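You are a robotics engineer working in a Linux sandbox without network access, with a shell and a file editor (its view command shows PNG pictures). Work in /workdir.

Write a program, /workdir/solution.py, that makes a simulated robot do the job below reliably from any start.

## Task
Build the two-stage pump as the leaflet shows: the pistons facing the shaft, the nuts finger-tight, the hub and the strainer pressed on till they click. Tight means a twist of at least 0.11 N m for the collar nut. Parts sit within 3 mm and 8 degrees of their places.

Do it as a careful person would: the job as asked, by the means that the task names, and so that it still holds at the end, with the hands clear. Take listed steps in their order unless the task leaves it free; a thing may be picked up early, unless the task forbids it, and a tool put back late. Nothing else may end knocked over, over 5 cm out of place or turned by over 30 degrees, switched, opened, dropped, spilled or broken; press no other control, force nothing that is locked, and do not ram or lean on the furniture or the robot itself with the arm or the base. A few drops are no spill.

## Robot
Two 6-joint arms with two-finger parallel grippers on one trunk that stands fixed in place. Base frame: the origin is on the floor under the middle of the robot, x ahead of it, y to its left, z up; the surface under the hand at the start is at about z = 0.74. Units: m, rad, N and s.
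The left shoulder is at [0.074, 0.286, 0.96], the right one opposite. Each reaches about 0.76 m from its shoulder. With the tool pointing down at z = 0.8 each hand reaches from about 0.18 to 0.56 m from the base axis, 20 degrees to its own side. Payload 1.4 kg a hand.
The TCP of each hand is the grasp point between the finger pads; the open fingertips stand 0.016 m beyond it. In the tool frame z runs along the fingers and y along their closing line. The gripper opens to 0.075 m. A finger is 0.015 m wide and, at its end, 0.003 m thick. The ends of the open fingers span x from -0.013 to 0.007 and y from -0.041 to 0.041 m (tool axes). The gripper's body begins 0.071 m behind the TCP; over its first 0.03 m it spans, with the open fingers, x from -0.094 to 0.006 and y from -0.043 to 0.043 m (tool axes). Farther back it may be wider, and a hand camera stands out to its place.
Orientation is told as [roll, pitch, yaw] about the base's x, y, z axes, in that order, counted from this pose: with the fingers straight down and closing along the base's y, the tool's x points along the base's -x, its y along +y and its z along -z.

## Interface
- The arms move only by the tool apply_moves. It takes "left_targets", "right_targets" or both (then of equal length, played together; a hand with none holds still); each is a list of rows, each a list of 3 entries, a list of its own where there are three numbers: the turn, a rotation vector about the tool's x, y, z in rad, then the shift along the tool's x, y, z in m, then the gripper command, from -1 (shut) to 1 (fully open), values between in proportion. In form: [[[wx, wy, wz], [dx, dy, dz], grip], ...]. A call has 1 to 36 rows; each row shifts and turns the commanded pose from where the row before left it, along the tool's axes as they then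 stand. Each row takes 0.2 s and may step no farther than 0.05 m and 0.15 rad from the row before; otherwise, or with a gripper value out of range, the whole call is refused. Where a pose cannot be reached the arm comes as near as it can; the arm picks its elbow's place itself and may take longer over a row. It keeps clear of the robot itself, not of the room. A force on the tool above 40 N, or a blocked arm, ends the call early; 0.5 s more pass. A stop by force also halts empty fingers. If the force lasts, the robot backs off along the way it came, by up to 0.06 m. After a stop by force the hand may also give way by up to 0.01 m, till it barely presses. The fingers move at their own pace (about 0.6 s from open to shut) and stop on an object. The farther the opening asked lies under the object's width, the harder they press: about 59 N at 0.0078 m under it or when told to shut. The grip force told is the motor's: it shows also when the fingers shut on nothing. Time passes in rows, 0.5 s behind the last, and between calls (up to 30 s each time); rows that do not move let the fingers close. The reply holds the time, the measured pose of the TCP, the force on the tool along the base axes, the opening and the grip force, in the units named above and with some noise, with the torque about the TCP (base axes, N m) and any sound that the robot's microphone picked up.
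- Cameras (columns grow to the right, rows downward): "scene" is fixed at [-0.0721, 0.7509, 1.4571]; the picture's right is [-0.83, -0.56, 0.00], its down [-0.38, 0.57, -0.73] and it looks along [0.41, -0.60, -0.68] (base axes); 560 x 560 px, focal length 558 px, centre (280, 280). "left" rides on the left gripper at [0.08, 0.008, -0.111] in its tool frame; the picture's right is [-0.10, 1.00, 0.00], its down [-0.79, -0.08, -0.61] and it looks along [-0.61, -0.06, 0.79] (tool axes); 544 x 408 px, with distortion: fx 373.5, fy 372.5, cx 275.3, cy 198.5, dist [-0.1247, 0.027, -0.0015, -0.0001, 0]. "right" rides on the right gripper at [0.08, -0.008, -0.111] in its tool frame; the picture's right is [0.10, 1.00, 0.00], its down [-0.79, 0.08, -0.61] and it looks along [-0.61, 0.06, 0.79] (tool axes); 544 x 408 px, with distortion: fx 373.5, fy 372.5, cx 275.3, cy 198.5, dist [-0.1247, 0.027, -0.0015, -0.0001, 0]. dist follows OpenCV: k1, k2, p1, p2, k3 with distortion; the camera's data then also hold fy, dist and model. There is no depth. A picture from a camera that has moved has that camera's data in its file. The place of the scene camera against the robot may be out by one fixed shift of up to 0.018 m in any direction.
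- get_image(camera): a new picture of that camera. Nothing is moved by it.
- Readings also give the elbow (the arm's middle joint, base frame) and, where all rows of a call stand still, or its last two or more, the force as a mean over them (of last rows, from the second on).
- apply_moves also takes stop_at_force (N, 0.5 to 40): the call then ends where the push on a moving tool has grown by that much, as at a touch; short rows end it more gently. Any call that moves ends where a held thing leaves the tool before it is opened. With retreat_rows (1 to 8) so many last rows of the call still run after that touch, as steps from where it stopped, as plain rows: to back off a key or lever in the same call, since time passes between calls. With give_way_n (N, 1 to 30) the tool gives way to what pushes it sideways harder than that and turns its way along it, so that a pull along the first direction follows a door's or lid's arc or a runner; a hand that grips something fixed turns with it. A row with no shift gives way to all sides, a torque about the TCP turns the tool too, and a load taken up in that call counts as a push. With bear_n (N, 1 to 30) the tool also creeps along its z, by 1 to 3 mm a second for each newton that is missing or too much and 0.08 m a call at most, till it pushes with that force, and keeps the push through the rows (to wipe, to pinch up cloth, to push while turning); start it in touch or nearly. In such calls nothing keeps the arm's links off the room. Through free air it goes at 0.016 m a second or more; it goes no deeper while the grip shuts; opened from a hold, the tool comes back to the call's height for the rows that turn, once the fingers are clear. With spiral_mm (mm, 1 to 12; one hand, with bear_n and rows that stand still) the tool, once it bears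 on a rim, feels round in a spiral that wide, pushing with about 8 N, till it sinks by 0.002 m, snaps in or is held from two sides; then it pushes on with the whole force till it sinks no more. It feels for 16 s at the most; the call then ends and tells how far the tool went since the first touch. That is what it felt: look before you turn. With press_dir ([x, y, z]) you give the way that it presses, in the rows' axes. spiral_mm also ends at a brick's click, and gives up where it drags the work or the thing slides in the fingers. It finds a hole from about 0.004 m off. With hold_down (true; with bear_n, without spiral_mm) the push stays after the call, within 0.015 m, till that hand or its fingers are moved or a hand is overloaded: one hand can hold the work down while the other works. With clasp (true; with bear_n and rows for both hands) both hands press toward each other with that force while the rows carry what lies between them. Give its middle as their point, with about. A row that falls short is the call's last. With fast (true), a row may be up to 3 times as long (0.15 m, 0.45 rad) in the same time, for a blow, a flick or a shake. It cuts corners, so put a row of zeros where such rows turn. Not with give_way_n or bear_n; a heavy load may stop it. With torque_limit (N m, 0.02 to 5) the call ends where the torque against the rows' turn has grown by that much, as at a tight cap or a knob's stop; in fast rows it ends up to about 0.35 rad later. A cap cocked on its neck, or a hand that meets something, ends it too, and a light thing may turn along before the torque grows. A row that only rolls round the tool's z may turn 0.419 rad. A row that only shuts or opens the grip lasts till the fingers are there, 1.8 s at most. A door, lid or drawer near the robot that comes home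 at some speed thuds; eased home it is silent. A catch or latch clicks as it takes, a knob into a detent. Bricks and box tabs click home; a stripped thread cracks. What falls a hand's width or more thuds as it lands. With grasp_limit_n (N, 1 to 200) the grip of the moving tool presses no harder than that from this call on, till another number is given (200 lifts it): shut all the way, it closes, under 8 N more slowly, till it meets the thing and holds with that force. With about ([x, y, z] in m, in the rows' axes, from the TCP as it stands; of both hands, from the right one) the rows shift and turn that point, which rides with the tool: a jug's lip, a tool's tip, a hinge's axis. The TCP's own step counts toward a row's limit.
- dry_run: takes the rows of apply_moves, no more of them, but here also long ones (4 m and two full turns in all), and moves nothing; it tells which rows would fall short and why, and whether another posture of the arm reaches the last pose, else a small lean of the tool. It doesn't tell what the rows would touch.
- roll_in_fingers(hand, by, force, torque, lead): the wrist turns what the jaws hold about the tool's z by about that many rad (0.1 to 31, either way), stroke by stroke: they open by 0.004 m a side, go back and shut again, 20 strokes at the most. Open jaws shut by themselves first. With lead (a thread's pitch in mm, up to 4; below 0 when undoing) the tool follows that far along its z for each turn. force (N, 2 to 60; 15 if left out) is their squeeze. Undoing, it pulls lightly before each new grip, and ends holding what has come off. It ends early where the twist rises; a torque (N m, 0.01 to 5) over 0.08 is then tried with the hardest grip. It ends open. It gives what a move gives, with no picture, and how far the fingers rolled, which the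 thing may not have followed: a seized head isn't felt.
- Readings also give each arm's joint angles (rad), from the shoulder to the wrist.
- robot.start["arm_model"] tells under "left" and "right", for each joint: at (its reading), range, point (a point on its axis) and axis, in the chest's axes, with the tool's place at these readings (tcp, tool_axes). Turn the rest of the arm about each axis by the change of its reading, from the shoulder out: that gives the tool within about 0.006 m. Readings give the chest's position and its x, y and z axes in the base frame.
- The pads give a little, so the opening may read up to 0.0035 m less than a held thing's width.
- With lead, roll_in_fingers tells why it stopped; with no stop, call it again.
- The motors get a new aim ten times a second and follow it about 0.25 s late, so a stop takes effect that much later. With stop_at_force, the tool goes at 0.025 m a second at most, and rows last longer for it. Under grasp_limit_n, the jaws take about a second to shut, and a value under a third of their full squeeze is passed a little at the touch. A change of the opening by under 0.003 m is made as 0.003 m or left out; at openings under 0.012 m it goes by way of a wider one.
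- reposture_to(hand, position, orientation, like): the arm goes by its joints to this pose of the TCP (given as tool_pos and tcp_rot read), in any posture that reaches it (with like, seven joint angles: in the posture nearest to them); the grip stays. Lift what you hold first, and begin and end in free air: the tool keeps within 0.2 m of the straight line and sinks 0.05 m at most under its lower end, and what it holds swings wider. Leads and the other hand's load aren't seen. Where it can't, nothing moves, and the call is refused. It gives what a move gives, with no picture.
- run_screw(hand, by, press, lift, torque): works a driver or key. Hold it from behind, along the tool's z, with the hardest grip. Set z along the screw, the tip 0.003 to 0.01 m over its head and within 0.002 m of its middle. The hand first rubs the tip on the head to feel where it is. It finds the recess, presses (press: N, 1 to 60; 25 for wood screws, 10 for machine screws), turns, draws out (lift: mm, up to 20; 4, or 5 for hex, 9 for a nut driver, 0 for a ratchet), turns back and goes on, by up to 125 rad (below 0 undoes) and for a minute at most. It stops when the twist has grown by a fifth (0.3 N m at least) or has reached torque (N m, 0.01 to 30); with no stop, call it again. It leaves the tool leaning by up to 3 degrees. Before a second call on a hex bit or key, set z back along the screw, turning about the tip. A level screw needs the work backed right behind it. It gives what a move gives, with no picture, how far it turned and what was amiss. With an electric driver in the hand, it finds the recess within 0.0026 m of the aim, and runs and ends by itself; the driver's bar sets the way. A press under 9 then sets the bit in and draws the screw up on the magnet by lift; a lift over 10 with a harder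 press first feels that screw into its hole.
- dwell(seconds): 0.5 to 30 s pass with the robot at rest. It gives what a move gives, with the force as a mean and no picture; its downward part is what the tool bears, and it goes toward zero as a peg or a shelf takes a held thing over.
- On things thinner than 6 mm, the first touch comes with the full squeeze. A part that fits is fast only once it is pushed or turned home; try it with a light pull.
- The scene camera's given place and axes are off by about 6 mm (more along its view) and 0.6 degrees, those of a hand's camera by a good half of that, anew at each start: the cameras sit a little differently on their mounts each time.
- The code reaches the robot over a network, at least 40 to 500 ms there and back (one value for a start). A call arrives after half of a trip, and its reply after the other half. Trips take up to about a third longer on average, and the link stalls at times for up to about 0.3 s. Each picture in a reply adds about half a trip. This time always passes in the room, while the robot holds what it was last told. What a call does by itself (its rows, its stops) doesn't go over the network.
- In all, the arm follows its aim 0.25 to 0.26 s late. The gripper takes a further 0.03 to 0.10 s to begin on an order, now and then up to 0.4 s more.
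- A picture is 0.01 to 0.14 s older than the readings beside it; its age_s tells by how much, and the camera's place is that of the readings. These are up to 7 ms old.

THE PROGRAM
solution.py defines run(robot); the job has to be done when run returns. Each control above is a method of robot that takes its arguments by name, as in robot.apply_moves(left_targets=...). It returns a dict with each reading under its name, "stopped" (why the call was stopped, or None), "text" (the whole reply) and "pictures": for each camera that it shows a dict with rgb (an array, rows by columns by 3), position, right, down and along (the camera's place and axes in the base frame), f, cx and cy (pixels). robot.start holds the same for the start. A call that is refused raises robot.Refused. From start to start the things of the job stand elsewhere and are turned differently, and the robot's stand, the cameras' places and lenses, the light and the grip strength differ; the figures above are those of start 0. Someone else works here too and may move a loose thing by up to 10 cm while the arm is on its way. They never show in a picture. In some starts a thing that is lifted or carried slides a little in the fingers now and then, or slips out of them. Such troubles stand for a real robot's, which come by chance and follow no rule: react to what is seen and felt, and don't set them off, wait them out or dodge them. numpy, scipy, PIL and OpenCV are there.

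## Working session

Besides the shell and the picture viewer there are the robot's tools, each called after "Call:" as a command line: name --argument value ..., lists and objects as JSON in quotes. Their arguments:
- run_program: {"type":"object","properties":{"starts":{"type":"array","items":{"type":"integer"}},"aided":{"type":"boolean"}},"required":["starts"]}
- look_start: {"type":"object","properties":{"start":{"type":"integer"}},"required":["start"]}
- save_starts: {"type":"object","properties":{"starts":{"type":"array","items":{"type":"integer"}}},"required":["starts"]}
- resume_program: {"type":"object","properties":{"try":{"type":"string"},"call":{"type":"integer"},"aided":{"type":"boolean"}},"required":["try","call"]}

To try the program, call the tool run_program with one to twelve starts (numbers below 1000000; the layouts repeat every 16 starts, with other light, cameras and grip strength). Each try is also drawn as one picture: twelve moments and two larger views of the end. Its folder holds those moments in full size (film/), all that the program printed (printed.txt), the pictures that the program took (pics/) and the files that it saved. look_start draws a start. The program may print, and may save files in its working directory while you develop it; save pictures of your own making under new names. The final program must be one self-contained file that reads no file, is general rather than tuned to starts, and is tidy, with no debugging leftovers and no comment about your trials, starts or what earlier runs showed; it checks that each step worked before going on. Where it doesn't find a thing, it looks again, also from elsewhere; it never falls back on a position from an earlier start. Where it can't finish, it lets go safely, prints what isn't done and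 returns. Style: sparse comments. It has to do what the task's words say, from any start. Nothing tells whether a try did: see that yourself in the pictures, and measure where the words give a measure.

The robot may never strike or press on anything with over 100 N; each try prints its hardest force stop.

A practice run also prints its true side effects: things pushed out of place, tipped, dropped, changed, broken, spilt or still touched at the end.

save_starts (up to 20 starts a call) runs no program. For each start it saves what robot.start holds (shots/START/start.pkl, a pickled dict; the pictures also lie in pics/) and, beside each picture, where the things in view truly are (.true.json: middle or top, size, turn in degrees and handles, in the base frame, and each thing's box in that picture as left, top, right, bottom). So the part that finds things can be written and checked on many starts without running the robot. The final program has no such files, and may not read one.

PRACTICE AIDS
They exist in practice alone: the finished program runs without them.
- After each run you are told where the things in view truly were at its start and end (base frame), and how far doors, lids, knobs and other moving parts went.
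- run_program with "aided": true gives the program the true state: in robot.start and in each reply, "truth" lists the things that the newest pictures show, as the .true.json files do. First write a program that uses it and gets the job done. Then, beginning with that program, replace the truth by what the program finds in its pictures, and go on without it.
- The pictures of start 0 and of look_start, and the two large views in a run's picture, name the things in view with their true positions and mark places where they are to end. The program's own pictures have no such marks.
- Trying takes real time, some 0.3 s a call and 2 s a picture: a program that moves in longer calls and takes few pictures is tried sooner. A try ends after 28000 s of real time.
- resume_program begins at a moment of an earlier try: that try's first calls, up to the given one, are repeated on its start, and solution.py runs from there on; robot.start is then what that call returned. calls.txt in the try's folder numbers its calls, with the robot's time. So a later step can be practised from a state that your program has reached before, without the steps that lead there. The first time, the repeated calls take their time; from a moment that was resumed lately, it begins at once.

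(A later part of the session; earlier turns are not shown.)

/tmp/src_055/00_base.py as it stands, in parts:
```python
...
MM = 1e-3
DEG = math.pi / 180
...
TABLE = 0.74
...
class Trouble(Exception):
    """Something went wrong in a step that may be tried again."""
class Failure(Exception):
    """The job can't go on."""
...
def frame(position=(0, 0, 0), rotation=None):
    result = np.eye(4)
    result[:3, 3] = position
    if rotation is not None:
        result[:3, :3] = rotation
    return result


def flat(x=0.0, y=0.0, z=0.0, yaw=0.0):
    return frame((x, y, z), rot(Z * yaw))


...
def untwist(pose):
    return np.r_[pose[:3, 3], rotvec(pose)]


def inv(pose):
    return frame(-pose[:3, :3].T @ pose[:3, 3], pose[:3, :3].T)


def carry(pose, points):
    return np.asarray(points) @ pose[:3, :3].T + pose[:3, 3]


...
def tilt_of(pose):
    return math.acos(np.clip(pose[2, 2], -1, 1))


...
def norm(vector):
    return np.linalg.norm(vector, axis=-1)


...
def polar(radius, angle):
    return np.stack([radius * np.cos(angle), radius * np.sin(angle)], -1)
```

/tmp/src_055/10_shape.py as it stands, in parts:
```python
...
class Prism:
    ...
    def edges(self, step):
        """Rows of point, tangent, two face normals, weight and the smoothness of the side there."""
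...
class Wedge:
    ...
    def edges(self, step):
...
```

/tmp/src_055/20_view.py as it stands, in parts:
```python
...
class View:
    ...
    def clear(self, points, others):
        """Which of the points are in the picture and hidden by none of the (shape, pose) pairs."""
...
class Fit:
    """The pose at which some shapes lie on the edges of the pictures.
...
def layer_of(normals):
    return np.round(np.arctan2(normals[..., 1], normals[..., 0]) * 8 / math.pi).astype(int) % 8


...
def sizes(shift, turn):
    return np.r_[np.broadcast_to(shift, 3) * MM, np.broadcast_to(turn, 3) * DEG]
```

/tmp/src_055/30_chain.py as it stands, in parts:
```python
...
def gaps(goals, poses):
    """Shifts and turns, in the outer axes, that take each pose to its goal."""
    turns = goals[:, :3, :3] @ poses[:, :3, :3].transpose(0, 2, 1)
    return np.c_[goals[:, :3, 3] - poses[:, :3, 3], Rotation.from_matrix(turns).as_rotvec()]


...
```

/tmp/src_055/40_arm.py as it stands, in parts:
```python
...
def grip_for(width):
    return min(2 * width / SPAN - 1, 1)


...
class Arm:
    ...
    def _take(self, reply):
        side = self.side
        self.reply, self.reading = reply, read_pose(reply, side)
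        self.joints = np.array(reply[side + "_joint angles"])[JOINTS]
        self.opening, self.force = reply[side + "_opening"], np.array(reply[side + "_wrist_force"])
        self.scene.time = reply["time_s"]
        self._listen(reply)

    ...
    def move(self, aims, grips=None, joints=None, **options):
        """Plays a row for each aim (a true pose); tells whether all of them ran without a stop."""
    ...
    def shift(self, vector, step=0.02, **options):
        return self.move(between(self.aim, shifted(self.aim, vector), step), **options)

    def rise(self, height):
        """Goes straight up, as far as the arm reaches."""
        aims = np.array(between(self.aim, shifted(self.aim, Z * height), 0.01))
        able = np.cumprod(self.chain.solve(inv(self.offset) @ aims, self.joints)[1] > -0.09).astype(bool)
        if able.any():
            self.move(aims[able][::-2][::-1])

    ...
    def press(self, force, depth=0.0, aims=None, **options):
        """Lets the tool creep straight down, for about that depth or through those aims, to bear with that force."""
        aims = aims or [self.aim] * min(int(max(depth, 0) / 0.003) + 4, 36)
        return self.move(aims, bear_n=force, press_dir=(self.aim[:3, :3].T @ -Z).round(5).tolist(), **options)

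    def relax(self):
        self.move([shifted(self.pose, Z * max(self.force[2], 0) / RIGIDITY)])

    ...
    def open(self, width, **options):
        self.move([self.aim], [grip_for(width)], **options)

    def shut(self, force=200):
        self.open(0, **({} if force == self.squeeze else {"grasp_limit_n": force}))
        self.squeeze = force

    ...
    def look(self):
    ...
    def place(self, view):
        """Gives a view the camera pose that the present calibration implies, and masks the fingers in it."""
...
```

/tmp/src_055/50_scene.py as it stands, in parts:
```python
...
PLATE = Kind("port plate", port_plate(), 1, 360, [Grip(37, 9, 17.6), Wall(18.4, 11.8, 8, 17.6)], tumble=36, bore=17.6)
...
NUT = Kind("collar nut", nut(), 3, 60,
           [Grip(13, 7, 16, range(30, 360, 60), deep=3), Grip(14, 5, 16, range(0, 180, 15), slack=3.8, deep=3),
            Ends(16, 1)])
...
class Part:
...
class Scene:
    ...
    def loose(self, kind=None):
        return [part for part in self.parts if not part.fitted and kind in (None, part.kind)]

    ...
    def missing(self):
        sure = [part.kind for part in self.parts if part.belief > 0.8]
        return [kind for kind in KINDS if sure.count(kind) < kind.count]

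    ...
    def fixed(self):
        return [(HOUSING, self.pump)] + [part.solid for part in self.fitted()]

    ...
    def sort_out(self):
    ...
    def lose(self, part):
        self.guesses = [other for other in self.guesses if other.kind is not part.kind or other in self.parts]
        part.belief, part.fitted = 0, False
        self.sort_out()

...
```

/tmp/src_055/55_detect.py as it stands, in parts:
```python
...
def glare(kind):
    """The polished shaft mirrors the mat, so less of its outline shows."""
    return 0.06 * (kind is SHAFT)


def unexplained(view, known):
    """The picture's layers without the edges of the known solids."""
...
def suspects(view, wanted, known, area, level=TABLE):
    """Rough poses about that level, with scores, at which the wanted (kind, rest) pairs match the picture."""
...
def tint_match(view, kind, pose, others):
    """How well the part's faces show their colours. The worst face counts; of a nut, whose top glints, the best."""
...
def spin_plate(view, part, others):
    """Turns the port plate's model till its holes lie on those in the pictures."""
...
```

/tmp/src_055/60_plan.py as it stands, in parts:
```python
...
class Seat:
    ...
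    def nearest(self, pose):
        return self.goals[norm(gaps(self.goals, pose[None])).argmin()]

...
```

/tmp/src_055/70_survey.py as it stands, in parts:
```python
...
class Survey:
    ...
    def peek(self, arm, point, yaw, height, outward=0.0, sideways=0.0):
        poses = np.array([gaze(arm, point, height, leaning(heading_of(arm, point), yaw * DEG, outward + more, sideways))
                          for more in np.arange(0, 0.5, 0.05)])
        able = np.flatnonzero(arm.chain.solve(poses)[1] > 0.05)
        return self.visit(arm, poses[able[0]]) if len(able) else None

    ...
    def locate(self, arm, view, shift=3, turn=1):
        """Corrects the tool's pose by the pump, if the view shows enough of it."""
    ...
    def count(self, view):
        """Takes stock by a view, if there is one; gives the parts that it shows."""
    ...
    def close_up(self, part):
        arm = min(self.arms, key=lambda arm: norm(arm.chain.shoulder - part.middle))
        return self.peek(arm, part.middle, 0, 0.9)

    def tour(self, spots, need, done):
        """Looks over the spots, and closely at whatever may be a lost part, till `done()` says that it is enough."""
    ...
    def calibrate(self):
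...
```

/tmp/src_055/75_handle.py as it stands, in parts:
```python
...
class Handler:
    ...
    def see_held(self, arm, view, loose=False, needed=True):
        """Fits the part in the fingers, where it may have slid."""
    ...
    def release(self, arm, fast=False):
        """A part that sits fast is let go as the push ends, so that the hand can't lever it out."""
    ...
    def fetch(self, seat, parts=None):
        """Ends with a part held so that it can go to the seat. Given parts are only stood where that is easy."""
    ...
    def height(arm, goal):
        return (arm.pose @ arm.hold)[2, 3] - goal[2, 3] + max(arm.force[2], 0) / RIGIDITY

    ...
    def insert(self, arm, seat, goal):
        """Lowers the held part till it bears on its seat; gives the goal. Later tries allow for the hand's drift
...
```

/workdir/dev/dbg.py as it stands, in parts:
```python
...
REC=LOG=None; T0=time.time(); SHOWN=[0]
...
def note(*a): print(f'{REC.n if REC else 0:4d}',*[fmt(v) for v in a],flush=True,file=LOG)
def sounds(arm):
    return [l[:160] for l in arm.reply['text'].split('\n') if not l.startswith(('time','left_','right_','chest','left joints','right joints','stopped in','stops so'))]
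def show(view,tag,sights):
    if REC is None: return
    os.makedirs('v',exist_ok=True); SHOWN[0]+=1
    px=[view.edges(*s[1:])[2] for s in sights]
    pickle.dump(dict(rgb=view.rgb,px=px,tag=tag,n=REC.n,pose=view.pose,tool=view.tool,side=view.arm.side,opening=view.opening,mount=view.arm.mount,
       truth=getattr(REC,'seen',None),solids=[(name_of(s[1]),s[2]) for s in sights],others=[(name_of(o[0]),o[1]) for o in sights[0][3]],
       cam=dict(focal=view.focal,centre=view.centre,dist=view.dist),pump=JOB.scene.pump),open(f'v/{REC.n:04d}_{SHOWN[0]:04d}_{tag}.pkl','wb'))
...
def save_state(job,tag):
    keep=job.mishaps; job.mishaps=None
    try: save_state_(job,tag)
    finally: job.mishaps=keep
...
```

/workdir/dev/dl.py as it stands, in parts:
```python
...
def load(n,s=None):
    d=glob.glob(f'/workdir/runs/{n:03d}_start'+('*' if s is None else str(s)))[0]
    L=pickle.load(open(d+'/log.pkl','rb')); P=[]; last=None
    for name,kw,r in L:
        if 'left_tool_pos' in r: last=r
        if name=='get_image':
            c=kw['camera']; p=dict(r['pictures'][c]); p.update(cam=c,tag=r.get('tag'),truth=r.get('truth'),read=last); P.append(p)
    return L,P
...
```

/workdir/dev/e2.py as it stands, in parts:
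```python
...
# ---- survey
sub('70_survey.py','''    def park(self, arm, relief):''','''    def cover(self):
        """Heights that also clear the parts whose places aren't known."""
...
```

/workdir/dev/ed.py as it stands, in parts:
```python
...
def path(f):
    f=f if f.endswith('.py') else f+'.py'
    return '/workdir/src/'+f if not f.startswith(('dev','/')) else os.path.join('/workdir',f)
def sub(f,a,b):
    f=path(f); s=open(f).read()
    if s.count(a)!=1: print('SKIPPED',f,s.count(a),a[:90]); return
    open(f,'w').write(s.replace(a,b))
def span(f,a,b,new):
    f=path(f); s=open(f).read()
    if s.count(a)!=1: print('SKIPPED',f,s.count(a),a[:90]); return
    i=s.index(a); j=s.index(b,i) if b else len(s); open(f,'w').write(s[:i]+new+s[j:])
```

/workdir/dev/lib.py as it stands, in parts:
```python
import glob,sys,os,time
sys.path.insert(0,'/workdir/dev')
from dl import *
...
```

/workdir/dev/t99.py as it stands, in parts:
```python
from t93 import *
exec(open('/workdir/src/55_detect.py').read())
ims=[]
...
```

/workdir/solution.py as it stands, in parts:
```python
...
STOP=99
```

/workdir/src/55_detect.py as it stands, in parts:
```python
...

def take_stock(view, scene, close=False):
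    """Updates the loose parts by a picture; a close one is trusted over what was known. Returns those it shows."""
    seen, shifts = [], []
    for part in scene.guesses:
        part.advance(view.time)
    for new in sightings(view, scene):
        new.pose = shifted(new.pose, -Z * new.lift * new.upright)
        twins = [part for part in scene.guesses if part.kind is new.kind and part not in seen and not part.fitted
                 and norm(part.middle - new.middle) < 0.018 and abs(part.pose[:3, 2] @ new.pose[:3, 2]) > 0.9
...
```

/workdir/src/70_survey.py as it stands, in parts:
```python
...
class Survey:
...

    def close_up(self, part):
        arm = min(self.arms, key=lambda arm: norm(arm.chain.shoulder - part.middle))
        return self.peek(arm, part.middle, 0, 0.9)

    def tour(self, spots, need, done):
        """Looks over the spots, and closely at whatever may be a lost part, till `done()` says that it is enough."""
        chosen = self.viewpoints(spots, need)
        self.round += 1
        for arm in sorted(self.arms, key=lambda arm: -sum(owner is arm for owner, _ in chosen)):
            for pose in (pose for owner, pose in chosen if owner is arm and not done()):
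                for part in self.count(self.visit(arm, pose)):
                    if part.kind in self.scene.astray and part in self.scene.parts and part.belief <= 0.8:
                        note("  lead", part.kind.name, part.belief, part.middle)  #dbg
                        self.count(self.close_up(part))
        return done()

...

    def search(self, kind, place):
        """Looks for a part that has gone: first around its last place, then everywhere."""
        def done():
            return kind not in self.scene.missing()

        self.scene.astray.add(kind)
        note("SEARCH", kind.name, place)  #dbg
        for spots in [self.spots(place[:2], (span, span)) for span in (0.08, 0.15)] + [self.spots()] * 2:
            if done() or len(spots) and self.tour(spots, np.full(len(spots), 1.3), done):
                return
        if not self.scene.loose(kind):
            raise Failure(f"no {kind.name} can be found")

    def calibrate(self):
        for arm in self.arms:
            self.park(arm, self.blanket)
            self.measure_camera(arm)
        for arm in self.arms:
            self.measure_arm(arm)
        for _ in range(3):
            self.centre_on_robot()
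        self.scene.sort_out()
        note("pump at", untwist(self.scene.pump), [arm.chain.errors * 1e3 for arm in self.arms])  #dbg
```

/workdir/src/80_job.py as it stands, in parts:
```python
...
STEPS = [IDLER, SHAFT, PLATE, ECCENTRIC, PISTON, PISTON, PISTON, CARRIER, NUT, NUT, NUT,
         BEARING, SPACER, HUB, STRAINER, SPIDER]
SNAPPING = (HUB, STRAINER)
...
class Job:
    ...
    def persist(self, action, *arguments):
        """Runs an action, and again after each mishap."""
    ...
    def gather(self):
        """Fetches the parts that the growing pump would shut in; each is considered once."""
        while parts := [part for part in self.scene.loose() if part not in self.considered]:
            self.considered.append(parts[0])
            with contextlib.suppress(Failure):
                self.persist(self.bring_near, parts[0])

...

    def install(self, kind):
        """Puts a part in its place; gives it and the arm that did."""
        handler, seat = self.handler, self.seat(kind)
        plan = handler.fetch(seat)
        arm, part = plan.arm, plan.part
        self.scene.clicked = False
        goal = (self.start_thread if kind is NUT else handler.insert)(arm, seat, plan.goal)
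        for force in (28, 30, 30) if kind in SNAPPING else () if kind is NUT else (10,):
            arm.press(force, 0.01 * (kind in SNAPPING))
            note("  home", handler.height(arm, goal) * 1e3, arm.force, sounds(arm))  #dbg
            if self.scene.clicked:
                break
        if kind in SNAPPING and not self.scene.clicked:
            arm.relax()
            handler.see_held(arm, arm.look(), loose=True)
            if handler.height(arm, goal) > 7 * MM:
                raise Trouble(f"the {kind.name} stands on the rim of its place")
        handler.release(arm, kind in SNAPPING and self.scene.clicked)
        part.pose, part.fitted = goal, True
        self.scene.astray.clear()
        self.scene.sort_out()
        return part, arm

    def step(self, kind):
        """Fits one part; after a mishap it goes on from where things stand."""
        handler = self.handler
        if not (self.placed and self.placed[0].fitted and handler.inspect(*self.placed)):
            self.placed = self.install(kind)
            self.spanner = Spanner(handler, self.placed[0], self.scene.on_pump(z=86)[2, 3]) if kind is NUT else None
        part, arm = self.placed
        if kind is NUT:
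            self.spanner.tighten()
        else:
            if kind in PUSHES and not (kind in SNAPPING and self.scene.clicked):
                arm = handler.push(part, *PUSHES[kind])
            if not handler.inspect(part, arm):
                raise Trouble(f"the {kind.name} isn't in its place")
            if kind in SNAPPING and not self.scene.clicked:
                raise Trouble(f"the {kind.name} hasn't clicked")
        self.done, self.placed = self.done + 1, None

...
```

```bash
cd /workdir; grep -n "LEVEL =" src/*.py; grep -n -A14 "def look\|def adjust\|def place(self, view\|def check_load\|def holding\|def take" src/40_arm.py; grep -n -A34 "def travel" src/40_arm.py; grep STATE runs/062_start170/log.txt | tail -2; nproc; sed -n 160,175p runs/062_start171/mycalls.txt | cut -c1-170; cat dev/ed.py
```

```text
src/00_base.py:19:LEVEL = 6 * DEG
183:    def take(self, part, hold, grasp):
184-        self.load, self.hold, part.trail = part, hold, []
185-        self.width, self.passing = min(self.opening, grasp.width), min(grasp.opening, self.opening + 8 * MM)
186-
187-    @property
188:    def holding(self):
189-        return self.opening > max(self.width - 6 * MM, self.width / 2)
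190-
191:    def check_load(self):
192-        if self.load and not self.holding:
193-            raise Trouble(f"the {self.load.kind.name} has slipped out")
194-
195:    def adjust(self, view, fit, keep=True):
196-        """Takes a fit of fixed things, made about the tool, as a correction of where the tool is."""
197-        seen = inv(fit.move) @ view.tool
198-        if keep:
199-            self.chain.learn(view.joints, view.reading, seen, fit.info)
200-        modelled = self.chain.true(view.reading, view.joints)
201-        gap = np.linalg.solve(fit.info + np.diag(sizes(1.2, 0.2) ** -2), fit.info @ gaps(seen[None], modelled[None])[0])
202-        self.offset = turned(shifted(modelled, gap[:3]), gap[3:]) @ inv(modelled)
203-        self.place(view)
204-
205:    def look(self):
206-        reply = self.robot.get_image(camera=self.side)
207-        self._listen(reply)
208-        view = View(reply["pictures"][self.side])
209-        view.arm, view.joints, view.opening, view.time = self, self.joints, self.opening, self.scene.time
210-        self.told_mounts = self.told_mounts[-4:] + [untwist(inv(self.reading) @ view.told)]
211-        told_mount = twist(np.median(self.told_mounts, 0))
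212-        view.reading = view.told @ inv(told_mount)
213-        self.mount = told_mount if self.mount is None else self.mount
214-        self.place(view)
215-        return view
216-
217:    def place(self, view):
218-        """Gives a view the camera pose that the present calibration implies, and masks the fingers in it."""
219-        view.pose = self.mount
220-        mask = np.zeros(view.rgb.shape[:2], np.uint8)
221-        for side, shape in FINGERS.items():
222-            for wedge in shape.pieces:
223-                pixels = view.pixels(wedge.corners() * MM + Y * side * view.opening / 2)
224-                cv2.fillConvexPoly(mask, cv2.convexHull(np.round(pixels).astype(np.int32)), 1)
225-        view.blocked = cv2.dilate(mask, np.ones((5, 5), np.uint8)) > 0
226-        view.tool = self.offset @ self.chain.true(view.reading, view.joints)
227-        view.pose = view.tool @ self.mount
228-
229-    def find_mount(self, views):
230-        """Finds how the camera really sits from the edges of the fingers."""
231-        sights = []
295:    def travel(self, goal, relief, opening=None):
296-        """Goes to the goal; the fingers take a new opening once they are clear of everything."""
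297-        self.offset, cloud, grip = np.eye(4), self.cloud(), self.grip
298-        if opening is not None:
299-            cloud, grip = np.vstack([cloud, hand_cloud(min(opening, SPAN))]), grip_for(opening)
300-        for attempt in range(4):
301-            if (way := self.route(goal, relief, cloud)) or attempt > 2 or not self.draw_in():
302-                break
303-        poses, joints, rising = way or self.fall_short(goal)
304-        grips = [self.grip] * rising + [grip] * (len(poses) - rising)
305-        if self.move(poses, grips, joints) and norm(self.gap(goal)[:3]) > 0.012:
306-            self.move([self.aim] * 3)
307-        if self.reply["stopped"] or norm(self.gap(goal)[:3]) > 0.025:
308-            self.command = self.reading
309-            self.check_load()
310-            raise Trouble(f"the {self.side} arm didn't arrive")
311-        self.command = self.command @ twist(untwist(inv(self.command) @ self.reading) * 0.3)
 762 STATE 15 real 1602 s sim 1.31e+03 rss 219 max 219
 804 STATE 16 real 1679 s sim 1.38e+03 rss 219 max 219
2
100 apply_moves right rows 10 {} cpu 0.05 wall 1.82 sim 3.3 | [0.3987, -0.033, 0.8261] [-1.4, -0.6, 0.3] [0.02, -0.03, 0.03] op 0.0751 |  
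      lead [0.765 0.076 0.720 -0.651 -1.366 -0.046]
101 get_image  rows 0 {'camera': 'right'} cpu 0.00 wall 1.04 sim 0.0 | None None None op None |  
102 apply_moves right rows 2 {} cpu 0.23 wall 1.14 sim 1.9 | [0.3992, -0.033, 0.8552] [1.3, 0.2, -1.1] [-0.01, -0.03, -0.02] op 0.0751 |  
      lead [0.1 -0.4 4.0 0.5 -4.3 0.0]
103 apply_moves right rows 19 {} cpu 2.17 wall 5.17 sim 6.8 | [0.4486, -0.2126, 0.7994] [0.9, 0.2, -0.5] [-0.02, 0.02, -0.01] op 0.054 |  
      lead [-0.3 2.6 1.7 7.1 -3.4 1.8]
104 get_image  rows 0 {'camera': 'right'} cpu 0.00 wall 4.00 sim 0.0 | None None None op None |  
105 apply_moves right rows 3 {} cpu 6.18 wall 4.00 sim 8.2 | [0.4457, -0.2072, 0.7749] [2.0, -1.1, -0.5] [-0.01, -0.03, 0.02] op 0.024 |  
      lead [-0.9 0.9 3.4 5.5 -2.6 -9.3]
106 get_image  rows 0 {'camera': 'right'} cpu 0.00 wall 1.93 sim 0.0 | None None None op None |  
107 apply_moves right rows 1 {} cpu 0.35 wall 0.86 sim 2.0 | [0.4449, -0.2079, 0.7764] [1.6, -0.9, -1.3] [0.0, -0.02, 0.01] op 0.024 |  
      lead [-0.9 1.7 3.3 2.4 -3.1 -9.1]
108 apply_moves right rows 3 {'stop_at_force': 7} cpu 0.00 wall 1.00 sim 1.6 | [0.4449, -0.2067, 0.7595] [-0.3, 0.2, 1.3] [-0.01, 0.02, 0.02] op 0.024 |  
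      lead [-1.0 1.3 -0.5 -0.3 2.8 -2.4]
109 apply_moves right rows 1 {'stop_at_force': 7} cpu 0.00 wall 0.69 sim 1.1 | [0.4445, -0.2065, 0.7557] [-2.6, -0.5, 2.5] [-0.02, -0.02, -0.02] op 0.024 |  
import os
def path(f):
    f=f if f.endswith('.py') else f+'.py'
    return '/workdir/src/'+f if not f.startswith(('dev','/')) else os.path.join('/workdir',f)
def sub(f,a,b):
    f=path(f); s=open(f).read()
    if s.count(a)!=1: print('SKIPPED',f,s.count(a),a[:90]); return
    open(f,'w').write(s.replace(a,b))
def span(f,a,b,new):
    f=path(f); s=open(f).read()
    if s.count(a)!=1: print('SKIPPED',f,s.count(a),a[:90]); return
    i=s.index(a); j=s.index(b,i) if b else len(s); open(f,'w').write(s[:i]+new+s[j:])
```

```bash
cd /workdir; cp -r src /tmp/src_062; cat > /tmp/e1.py <<'E'
import sys; sys.path.insert(0,'/workdir/dev')
from ed import *
sub('55_detect','''def take_stock(view, scene, close=False):''','''def novelty(view, layers, shape, pose, others):
    """How well a shape's outline lies on those edges of the picture that nothing known explains."""
    _, _, pixels, normals, weight = view.edges(shape, pose, others)
    columns, rows = pixels.T.round().astype(int)
    return weight @ layers[layer_of(normals), rows, columns] / (weight.sum() + 5)


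def perched(views, scene, kind, place):
    """A part near that place that hangs about level on a pin, at whatever height the views agree on; else None."""
    known, found = scene.fixed(), []
    layers = [unexplained(view, known) for view in views]
    roughs = [suspect for view in views for level in TABLE + np.arange(0.02, 0.13, 0.01)
              for suspect in suspects(view, [(kind, 0)], known, lambda spot: norm((spot - place)[:2]) < 0.08, level)]
    sigma = sizes((3, 3, 6), (4, 4, 6 if kind.period and kind is not PLATE else 0))
    for *_, pose in sorted(roughs, key=lambda row: -row[0])[:24]:
        for reaches in ((12, 8, 5, 3, 2), (4, 3, 2)):
            fit = Fit([(view, kind.shape, pose, known) for view in views], frame(carry(pose, kind.shape.middle)),
                      sigma, reaches)
            pose = fit.move @ pose
        fresh = np.mean([novelty(view, own, kind.shape, pose, known) for view, own in zip(views, layers)])
        tint = np.mean([tint_match(view, kind, pose, known) for view in views])
        found.append((min(fit.quality, fit.weakest + 0.12) + glare(kind), fresh, tint, fit.count, pose))
    found.sort(key=lambda row: -row[0] - row[1])
    for row in found[:3]: note("  perch", kind.name, len(roughs), *row[:4], untwist(inv(scene.pump) @ row[4])[:3] * 1e3, tilt_of(row[4]) / DEG)  #dbg
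    for view in views: show(view, "perch", [(view, kind.shape, found[0][4], known)]) if found else 0  #dbg
    return next((Part(kind, pose, scene.time) for match, fresh, tint, count, pose in found
                 if match > 0.42 and fresh > 0.25 and tint > 0.5 and count > 60), None)


def take_stock(view, scene, close=False):''')
span('70_survey','    def search(self, kind, place):','    def calibrate(self):','''    def scan_pins(self, kind, place):
        """Looks from three sides for a part that has been caught on the pump."""
        arm, views = min(self.arms, key=lambda arm: norm(arm.chain.shoulder - place)), []
        for yaw in (-60, 0, 60):
            if view := self.peek(arm, np.r_[place[:2], 0.82], yaw, 0.93):
                self.locate(arm, view)
                views.append(view)
        if len(views) > 1 and (part := perched(views, self.scene, kind, place)):
            for view in views * (kind is PLATE):
                spin_plate(view, part, self.scene.fixed())
            self.scene.guesses.append(part)
            self.scene.sort_out()

    def search(self, kind, place):
        """Looks for a part that has gone: first around its last place, then everywhere."""
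        def done():
            return kind not in self.scene.missing()

        self.scene.astray.add(kind)
        note("SEARCH", kind.name, place)  #dbg
        pump = self.scene.pump[:3, 3]
        pins = [place if norm((place - pump)[:2]) < 0.12 else None, None, pump, None]
        for spots, pin in zip([self.spots(place[:2], (span, span)) for span in (0.08, 0.15)] + [self.spots()] * 2, pins):
            if done() or len(spots) and self.tour(spots, np.full(len(spots), 1.3), done):
                return
            if pin is not None:
                self.scan_pins(kind, pin)
        if not self.scene.loose(kind):
            raise Failure(f"no {kind.name} can be found")

''')
span('80_job','    def install(self, kind):','    def step(self, kind):','''    def fallen_in(self, seat):
        """A part that has dropped so far into its place that the fingers can only push it home; else None."""
        for part in self.scene.loose(seat.kind) * (seat.leeway > 0):
            gap = gaps(seat.nearest(part.pose)[None], part.pose[None])[0]
            if norm(gap[:2]) < 2.5 * MM and abs(gap[2]) < seat.short + 2.5 * MM and norm(gap[3:]) < 12 * DEG:
                return part
        return None

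    def bring_home(self, seat):
        """Takes a part to its seat and lets go; gives the part, the arm that did and the goal."""
        handler, kind = self.handler, seat.kind
        plan = handler.fetch(seat)
        arm = plan.arm
        self.scene.clicked = False
        goal = (self.start_thread if kind is NUT else handler.insert)(arm, seat, plan.goal)
        for force in (28, 30, 30) if kind in SNAPPING else () if kind is NUT else (10,):
            arm.press(force, 0.01 * (kind in SNAPPING))
            note("  home", handler.height(arm, goal) * 1e3, arm.force, sounds(arm))  #dbg
            if self.scene.clicked:
                break
        if kind in SNAPPING and not self.scene.clicked:
            arm.relax()
            handler.see_held(arm, arm.look(), loose=True)
            if handler.height(arm, goal) > 7 * MM:
                raise Trouble(f"the {kind.name} stands on the rim of its place")
        handler.release(arm, kind in SNAPPING and self.scene.clicked)
        return plan.part, arm, goal

    def install(self, kind):
        """Puts a part in its place; gives it and the arm to look at it."""
        seat = self.seat(kind)
        if part := self.fallen_in(seat):
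            note("FALLEN IN", kind.name)  #dbg
            arm, goal = self.survey.nearest(part.middle), seat.nearest(part.pose)
        else:
            part, arm, goal = self.bring_home(seat)
        part.pose, part.fitted = goal, True
        self.scene.astray.clear()
        self.scene.sort_out()
        return part, arm

''')
sub('70_survey','''    def close_up(self, part):
        arm = min(self.arms, key=lambda arm: norm(arm.chain.shoulder - part.middle))
        return self.peek(arm, part.middle, 0, 0.9)
''','''    def nearest(self, place):
        return min(self.arms, key=lambda arm: norm(arm.chain.shoulder - place))
''')
sub('70_survey','self.count(self.close_up(part))','self.count(self.peek(self.nearest(part.middle), part.middle, 0, 0.9))')
sub('70_survey','arm, views = min(self.arms, key=lambda arm: norm(arm.chain.shoulder - place)), []','arm, views = self.nearest(place), []')
E
python /tmp/e1.py; grep -n "close_up" src/*.py dev/dbg.py; grep -n "^16[5-9] \|^17[0-3] " runs/062_start171/mycalls.txt | cut -c1-200; sed -n '/STATE 2/,+22p' runs/062_start171/log.txt | cut -c1-160; ls runs/062_start171/ | head -20; sed -n 1,40p src/40_arm.py
```

```text
276:165 apply_moves left rows 1 {'stop_at_force': 7} cpu 0.00 wall 0.43 sim 1.0 | [0.2669, 0.3943, 0.7667] [0.1, -1.7, 0.8] [0.01, 0.0, 0.01] op 0.0459 |  
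278:166 apply_moves left rows 1 {} cpu 0.00 wall 1.35 sim 1.8 | [0.267, 0.395, 0.7665] [-0.8, 0.9, 6.2] [0.08, 0.22, 0.0] op 0.0375 |  
280:167 apply_moves left rows 1 {} cpu 0.00 wall 0.86 sim 1.0 | [0.266, 0.3955, 0.7756] [-0.6, -0.1, -4.2] [0.0, -0.02, 0.0] op 0.0375 |  
282:168 get_image  rows 0 {'camera': 'left'} cpu 0.00 wall 0.89 sim 0.0 | None None None op None |  
283:169 apply_moves left rows 25 {} cpu 0.33 wall 5.33 sim 6.6 | [0.4056, -0.0042, 0.8922] [1.5, -1.5, 0.8] [0.03, -0.03, 0.02] op 0.0 | stopped in row 25 (left hand): the held thing left the tool; th
285:170 apply_moves left rows 3 {} cpu 0.01 wall 0.54 sim 1.5 | [0.4068, -0.0053, 0.9431] [-3.0, 3.3, -1.4] [0.0, -0.01, -0.02] op 0.0 |  
287:171 apply_moves left rows 14 {} cpu 0.62 wall 2.19 sim 4.2 | [0.4374, 0.1271, 0.9089] [1.1, -0.8, 0.3] [0.02, 0.01, -0.04] op 0.0 |  
289:172 get_image  rows 0 {'camera': 'left'} cpu 0.00 wall 1.41 sim 0.0 | None None None op None |  
290:173 apply_moves left rows 9 {} cpu 4.67 wall 3.09 sim 7.8 | [0.3271, 0.0815, 0.9072] [1.2, -1.2, -0.2] [-0.02, 0.01, 0.0] op 0.0 |  
 156 STATE 2 real 462 s sim 341 rss 225 max 225
 156 port plate left 0.699 True tool [7.0 -0.0] [0.263 0.398 0.749] 37
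 159   seen bearing carrier port plate [1.9 0.1 -0.0 0.0 0.0 3.3]
 161   part 0.668 0.631 536 [0.2 -0.2 3.1 0.0 0.0 -0.0]
 166   closed 37.5 37 0 [0.7 0.3 0.3 1.4 0.7 3.8] [-0.8 0.9 6.2]
 168   held 0.683 523 [-0.4 0.0 -0.2 1.5 -0.8 0.7] slid 0.683 wide 0.684 [-0.4 0.0 -0.3 2.0 -0.9 0.7]
 169 TROUBLE the port plate has slipped out 
 170 SEARCH port plate [0.403 0.002 0.875]
 170 views 5 0 0
 172   pump 0.382 672 [-0.1 -0.4 -0.8 -5.1 -1.3 2.2] [0.7 0.7 0.7 5.0 3.6 2.5]
 174   pump 0.418 564 [-0.2 0.6 0.4 -2.7 -0.3 -2.8] [0.6 0.7 0.6 4.9 3.4 2.6]
 176   pump 0.287 556 [-0.3 -0.1 0.3 3.5 -0.2 -4.3] [0.8 0.8 0.6 5.4 5.0 2.7]
 179   pump 0.476 660 [0.4 -0.4 -0.0 -1.5 -0.3 -1.0] [0.6 0.5 0.6 3.0 4.0 2.1]
 181   pump 0.399 621 [-0.0 0.2 -0.6 4.0 3.5 4.8] [0.7 0.8 0.5 5.4 4.0 2.6]
 181 views 6 0.00928 0.0278
 184   pump 0.565 484 [0.5 0.1 -1.2 -0.6 -0.5 -3.9] [0.8 0.7 0.7 4.5 4.0 2.6]
 186   pump 0.265 597 [1.0 0.4 0.0 6.2 6.1 5.2] [0.7 0.5 0.6 3.8 4.3 2.2]
 188   pump 0.472 553 [-1.4 -0.3 0.2 -3.7 0.1 -3.3] [0.6 0.5 0.5 3.1 4.3 2.1]
 188   lead port plate 0.273 [0.398 0.003 0.857]
 190   pump 0.554 110 [0.4 -0.8 1.2 1.5 0.8 1.5] [1.4 1.2 0.6 7.2 8.8 2.9]
 192   pump 0.423 570 [-0.5 -0.9 -0.0 2.8 -6.5 5.5] [0.7 0.5 0.6 3.2 5.0 2.1]
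 195   pump 0.503 615 [0.8 0.3 -1.4 1.2 -1.5 0.7] [1.0 0.6 0.8 4.4 4.6 3.3]
 197   pump 0.522 627 [0.154 0.416 0.154 -0.662 -1.217 0.248] [0.6 0.6 0.6 3.4 4.0 2.2]
calls.txt
film
film.png
log.txt
mycalls.txt
pics
printed.txt
solution.py
state_1.pkl
state_2.pkl
state_cal.pkl
state_survey.pkl
v
# ---------------------------------------------------------------- an arm with its gripper and camera

SPAN = 0.075
MARGIN, HEADROOM = 10, 8 * MM
TIP = 0.0155
STIFFNESS, RIGIDITY, LEVER = 2000.0, 10000.0, 0.24
FINGERS = {side: Shape(finger(side)) for side in (1, -1)}
FINGER_SKINS = {side: np.vstack([shape.skin(5), shape.points[shape.points[:, 2] > 0]]) + Z * MM
                for side, shape in FINGERS.items()}
BODY_SKIN = Shape([Prism(box(-94, 7, -46, 46), -101, -69), Prism(box(-78, 7, -30, 30), -70, -55),
                   Prism(circle(33, (-43, 0)), -220, -100), Prism(box(58, 104, -26, 26), -140, -95),
                   Prism(box(-20, 70, -20, 20), -150, -112)], step=8, cell=2).skin(8)
MOTOR_SKIN = carry(frame(rotation=rot(-Y * 90 * DEG)), Shape([Prism(circle(32), 36, 94)], step=8, cell=2).skin(8))


def hand_cloud(opening):
    return np.vstack([BODY_SKIN] + [skin + Y * side * opening / 2 for side, skin in FINGER_SKINS.items()])


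def grip_for(width):
    return min(2 * width / SPAN - 1, 1)


def between(start, goal, step=0.03, angle=0.12):
    """Poses along the straight way to the goal."""
    gap = gaps(goal[None], start[None])[0]
    count = int(max(norm(gap[:3]) / step, norm(gap[3:]) / angle)) + 1
    return [turned(shifted(start, gap[:3] * k / count), gap[3:] * k / count) for k in range(1, count + 1)]


class Arm:
    def __init__(self, robot, side, scene):
        self.robot, self.side, self.scene, self.chain = robot, side, scene, Chain(robot.start, side)
        self.failures = []
        self._take(robot.start)
        self.command, self.grip, self.offset = self.reading, 1.0, np.eye(4)
        self.mount, self.told_mounts = None, []
        self.load, self.hold, self.width, self.passing, self.squeeze = None, None, 0.0, 0.0, 200

    def _take(self, reply):
```

```bash
cd /workdir; cat > /tmp/e2.py <<'E'
import sys; sys.path.insert(0,'/workdir/dev')
from ed import *
span('55_detect','def novelty(view, layers','def take_stock(view, scene','''def evidence(view, layers, kind, pose, known):
    """How well a part matches a picture: by its edges, by those of them that nothing known explains, and by tint."""
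    fit = Fit([(view, kind.shape, pose, known)], frame(pose[:3, 3]), sizes(0.7, 0), (3, 2))
    _, _, pixels, normals, weight = view.edges(kind.shape, fit.move @ pose, known)
    columns, rows = pixels.T.round().astype(int)
    fresh = weight @ layers[layer_of(normals), rows, columns] / (weight.sum() + 5)
    return min(fit.quality, fit.weakest + 0.12) + glare(kind), fresh, tint_match(view, kind, fit.move @ pose, known)


def perched(views, scene, kind, place):
    """A part near that place that hangs about level on a pin, at whatever height the views agree on; else None."""
    known, found = scene.fixed(), []
    layers = [unexplained(view, known) for view in views]
    roughs = [suspect for view in views for level in TABLE + np.arange(0.02, 0.13, 0.01)
              for suspect in suspects(view, [(kind, 0)], known, lambda spot: norm((spot - place)[:2]) < 0.08, level)]
    sigma = sizes((3, 3, 6), (4, 4, 6 if kind.period and kind is not PLATE else 0))
    for *_, pose in sorted(roughs, key=lambda row: -row[0])[:24]:
        for reaches in ((12, 8, 5, 3), (4, 3, 2)):
            about = frame(carry(pose, kind.shape.middle))
            pose = Fit([(view, kind.shape, pose, known) for view in views], about, sigma, reaches).move @ pose
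        found.append((np.mean([evidence(*pair, kind, pose, known) for pair in zip(views, layers)], 0), pose))
    found.sort(key=lambda row: -row[0][:2].sum())
    for row in found[:2]: note("  perch", kind.name, len(roughs), row[0], untwist(inv(scene.pump) @ row[1])[:3] * 1e3, tilt_of(row[1]) / DEG)  #dbg
    for view in views: show(view, "perch", [(view, kind.shape, found[0][1], known)]) if found else 0  #dbg
    return next((Part(kind, pose, scene.time) for marks, pose in found if (marks > (0.42, 0.25, 0.5)).all()), None)


''')
E
python /tmp/e2.py; cat > dev/drv_lost.py <<'E'
def dbg_build(self):
    REC.n=169
    for arm in self.arms:
        arm._take(REC.start); arm.command=arm.reading; arm.grip=grip_for(arm.opening) if arm.opening>0.01 else -1.0
    part=self.scene.loose(PLATE)[0]
    arm=self.arms[0]
    part.pose=flat(0.403,0.002,0.868)
    self.scene.lose(part); arm.rise(0.05); self.survey.search(part.kind,part.middle)
    for kind in STEPS[self.done:STOP]:
        self.gather()
        self.persist(self.step,kind); save_state(self,str(self.done))
Job.build=dbg_build
E
./mk dbg drv_lost -r 062_start171:2 -s 3
```

```text
062_start171 [' 156 STATE 2 real 462 s sim 341 rss 225 max 225\n']
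3146 lines
```

Call:
resume_program --try "062_start171" --call 169

```text
start 171: the program ran to its end; ended at 536 s after 69 calls; force stops 0; side effects: none; picture: runs/063_start171/film.png
truly, at the start (base frame, m): drive shaft middle [0.446, -0.183, 0.753], turned 176.0 degrees; idler gear middle [0.295, -0.152, 0.761], turned -137.0 degrees; port plate middle [0.27, 0.396, 0.749], turned 84.0 degrees; eccentric bearing middle [0.524, -0.015, 0.747], turned -92.0 degrees; piston element middle [0.297, 0.05, 0.753], turned -142.0 degrees; piston element middle [0.299, -0.432, 0.753], turned 24.0 degrees; piston element middle [0.481, -0.372, 0.753], turned 36.0 degrees; bearing carrier middle [0.424, 0.43, 0.749], turned -124.0 degrees; shaft bearing middle [0.53, -0.186, 0.745], turned -10.0 degrees; bronze spacer middle [0.271, -0.015, 0.745], turned -78.0 degrees; collar nut middle [0.259, -0.221, 0.748], turned -166.0 degrees; collar nut middle [0.455, -0.28, 0.748], turned 173.0 degrees; collar nut middle [0.61, -0.231, 0.748], turned 69.0 degrees; coupling hub middle [0.394, -0.292, 0.752], turned 76.0 degrees; suction strainer middle [0.214, 0.078, 0.766], turned 4.0 degrees; gear board middle [0.39, 0.19, 0.75], turned -90.0 degrees
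truly, at the end (base frame, m): drive shaft middle [0.4, 0.0, 0.811], turned 17.0 degrees; port plate middle [0.4, 0.0, 0.793], turned -90.0 degrees; eccentric bearing middle [0.524, -0.015, 0.747], turned -92.0 degrees; piston element middle [0.297, 0.05, 0.753], turned -142.0 degrees; piston element middle [0.299, -0.432, 0.753], turned 24.0 degrees; piston element middle [0.481, -0.372, 0.753], turned 36.0 degrees; bearing carrier middle [0.424, 0.43, 0.749], turned -124.0 degrees; shaft bearing middle [0.53, -0.186, 0.745], turned -10.0 degrees; bronze spacer middle [0.271, -0.015, 0.745], turned -78.0 degrees; collar nut middle [0.259, -0.221, 0.748], turned -166.0 degrees; collar nut middle [0.455, -0.28, 0.748], turned 173.0 degrees; collar nut middle [0.61, -0.231, 0.748], turned 69.0 degrees; coupling hub middle [0.394, -0.292, 0.752], turned 76.0 degrees; suction strainer middle [0.214, 0.078, 0.766], turned 4.0 degrees; gear board middle [0.39, 0.19, 0.75], turned -90.0 degrees
The pump is built.
```

```bash
cd /workdir; cut -c1-170 runs/063_start171/log.txt | grep -v "  pump"; cat dev/vv.py | head -20
```

```text
 170 SEARCH port plate [0.403 0.002 0.877]
 170 views 6 0 0
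 190   perch port plate 3 [0.591 0.516 0.991] [4.1 2.2 95.9] 0.154
 190   perch port plate 3 [0.587 0.509 0.990] [4.1 2.2 95.9] 0.139
 190 GATHER port plate
 190 port plate right 7.8 False tool [14.0 0.1] [0.404 0.005 0.845] 37
 193   seen gear board eccentric bearing suction strainer suction strainer suction strainer [0.000 0.000 0.000 0.000 0.000 0.000]
 193   part 0.737 0.713 575 [-0.900 -0.681 -0.122 0.000 0.000 -0.000]
 195   part 0.662 0.651 549 [0.409 -0.410 -0.186 0.000 0.000 0.000]
 202   closed 36.7 37 0 [1.7 -0.4 -0.3 -1.1 1.8 -2.5] [1.7 0.1 3.1]
 204   held 0.657 513 [-0.9 0.0 -0.2 1.2 3.0 5.5] slid 0.657 wide 0.657 [-0.9 0.0 -0.2 1.4 3.2 5.6]
 206   held 0.697 521 [0.0 0.0 -0.1 0.9 -1.7 8.4] slid 0.697 wide 0.697 [0.0 0.0 -0.1 1.1 -1.8 8.5]
 208   down 2.46
 211 port plate right 0.585 True tool [7.0 -0.0] [0.399 -0.181 0.749] 37
 213   seen port plate collar nut [-0.2 1.7 0.0 -0.0 -0.0 12.5]
 215   part 0.729 0.713 586 [-0.2 -0.1 2.1 -0.0 -0.0 0.0]
 223   closed 36.7 37 0 [0.8 -0.5 -0.5 -1.0 -0.8 -2.4] [1.100 -0.200 0.200]
 225   held 0.728 546 [-0.3 -0.0 0.5 0.4 -3.4 -10.7] slid 0.728 wide 0.728 [-0.4 -0.0 0.5 0.5 -3.7 -10.8]
 227   held 0.655 545 [-0.0 -0.1 0.1 -0.0 4.3 -0.5] slid 0.655 wide 0.655 [-0.0 -0.1 0.1 0.0 4.7 -0.5]
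 227   align [-0.4 -1.0 1.2 5.8 -5.2 7.5]
 230   held 0.651 539 [0.0 -0.0 0.0 0.3 -2.7 -2.1] slid 0.651 wide 0.651 [0.0 -0.0 0.0 0.4 -3.0 -2.1]
 230   align [-0.1 -0.1 0.3 -4.8 0.5 -1.3]
 231   press 3.32 [1.3 -0.0 -3.3 -8.5 4.7 -3.0] [0.1 -1.6 -1.0] 
 232   home 0.202 [2.9 1.4 9.8] 
 237   fitted port plate 0.716 400 [-0.0 0.0 0.1 2.5 -2.6 -19.5] [-0.0 0.0 45.9 2.5 -2.6 -19.5]
 237 STATE 3 real 338 s sim 529 rss 222 max 222
import sys; sys.path.insert(0,'/workdir/dev')
from dl import *
# usage: vv.py RUN[_start] name-substrings... [-r radius] [-n cols] [-s scale] [-c] (clean too)
a=sys.argv[1:]; opt={'-r':0,'-n':3,'-s':0}
clean='-c' in a; a=[x for x in a if x!='-c']
for k in opt:
    if k in a: i=a.index(k); opt[k]=float(a[i+1]); del a[i:i+2]
d=sorted(glob.glob('/workdir/runs/%s*'%(a[0] if '_' in a[0] else '%03d_'%int(a[0]))))[0]
fs=[f for p in a[1:] for f in sorted(glob.glob(d+'/v/*')) if (('%04d_'%int(p.split(':')[0]) in f.split('/')[-1][:5] and p.partition(':')[2] in f) if p[0].isdigit() else p in f.split('/')[-1])]
ims=[]
for f in fs:
    v=pickle.load(open(f,'rb')); px=np.vstack(v['px']+[np.zeros((0,2))])
    if opt['-r']:
        r=opt['-r']; s=opt['-s'] or 210/r; c=(px.min(0)+px.max(0))/2 if len(px) else np.array([272,150]); im=crop(v['rgb'],c,r,s); q=(c+r-px)*s
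    else:
        s=opt['-s'] or 1; im=cv2.resize(v['rgb'][:300],None,fx=s,fy=s,interpolation=cv2.INTER_CUBIC)[::-1,::-1].copy(); q=np.array(im.shape[1::-1])-1-((px+.5)*s-.5)
    if clean: ims.append(im.copy())
    for u in np.round(q).astype(int):
        if 0<=u[0]<im.shape[1] and 0<=u[1]<im.shape[0]: im[u[1]:u[1]+1+(s>2.5),u[0]:u[0]+1+(s>2.5)]=(255,255,0)
    cv2.putText(im,f.split('/')[-1][:-4],(3,12),0,.4,(255,80,255),1); ims.append(im)
```

```bash
cd /workdir; cat > dev/drv_drop.py <<'E'
DROPS={}
_align=Handler.align
def _drop(arm,how):
    note("DROP",arm.load.kind.name,how); arm.open(arm.passing+4*MM); arm.move([arm.aim]*2); arm.rise(0.05); arm.shut(200)
    raise Trouble("test drop")
def align(self,arm,seat,offset,within):
    how=DROPS.get(JOB.done)
    if how in ('a','o') and within>MM:
        del DROPS[JOB.done]
        if how=='o': arm.shift(np.r_[polar(RNG.uniform(0.003,0.010),RNG.uniform(0,6.3)),0.004])
        _drop(arm,how)
    goal=_align(self,arm,seat,offset,within)
    if how=='b' and within<MM:
        del DROPS[JOB.done]; _drop(arm,how)
    return goal
Handler.align=align
_build=Job.build
def drop_build(self):
    global RNG
    RNG=np.random.default_rng(int(abs(sum(REC.start['left_tool_pos'])+REC.start['pictures']['left']['f'])*1e4))
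    p=np.array([.6,.6,.5,.7,.25,.25,.25,1.3,.4,.4,.4,1.5,1,1.2,1,1.2])
    for k in RNG.choice(16,3,replace=False,p=p/p.sum()): DROPS[int(k)]=str(RNG.choice(['a','o','b'],p=[.4,.3,.3]))
    note("PLAN",DROPS); global STOP; STOP=max(DROPS)+1
    _build(self)
Job.build=drop_build
E
grep -n -A12 "def shut\|def open\|def shift\|def rise\|def move" src/40_arm.py | head -80; ./mk dbg drv_drop
```

```text
65:    def move(self, aims, grips=None, joints=None, **options):
66-        """Plays a row for each aim (a true pose); tells whether all of them ran without a stop."""
67-        aims = inv(self.offset) @ np.array(aims)
68-        if joints is None:
69-            joints, room = self.chain.solve(aims, self.joints)
70-            if room.min() < -0.12:
71-                joints, room = self.chain.solve(aims)
72-            if room.min() < -0.12:
73-                self.fall_short(aims[-1])
74-        commands = np.linalg.inv(self.chain.warp(joints)) @ aims @ inv(self.chain.tool)
75-        rows, last, pace = [], self.command, 3 if options.get("fast") else 1
76-        for command, grip in zip(commands, grips or [self.grip] * len(commands)):
77-            for pose in between(last, command, 0.048 * pace, 0.145 * pace):
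--
117:    def shift(self, vector, step=0.02, **options):
118-        return self.move(between(self.aim, shifted(self.aim, vector), step), **options)
119-
120:    def rise(self, height):
121-        """Goes straight up, as far as the arm reaches."""
122-        aims = np.array(between(self.aim, shifted(self.aim, Z * height), 0.01))
123-        able = np.cumprod(self.chain.solve(inv(self.offset) @ aims, self.joints)[1] > -0.09).astype(bool)
124-        if able.any():
125-            self.move(aims[able][::-2][::-1])
126-
127-    def gap(self, goal):
128-        return gaps(goal[None], self.pose[None])[0]
129-
130-    def nudge(self, goal, gain=1.0, **options):
131-        """Moves the command by what the readings say is still missing to the goal."""
132-        gap = self.gap(goal) * gain
--
176:    def open(self, width, **options):
177-        self.move([self.aim], [grip_for(width)], **options)
178-
179:    def shut(self, force=200):
180-        self.open(0, **({} if force == self.squeeze else {"grasp_limit_n": force}))
181-        self.squeeze = force
182-
183-    def take(self, part, hold, grasp):
184-        self.load, self.hold, part.trail = part, hold, []
185-        self.width, self.passing = min(self.opening, grasp.width), min(grasp.opening, self.opening + 8 * MM)
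186-
187-    @property
188-    def holding(self):
189-        return self.opening > max(self.width - 6 * MM, self.width / 2)
190-
191-    def check_load(self):
UNDEFINED align RNG
3159 lines
```

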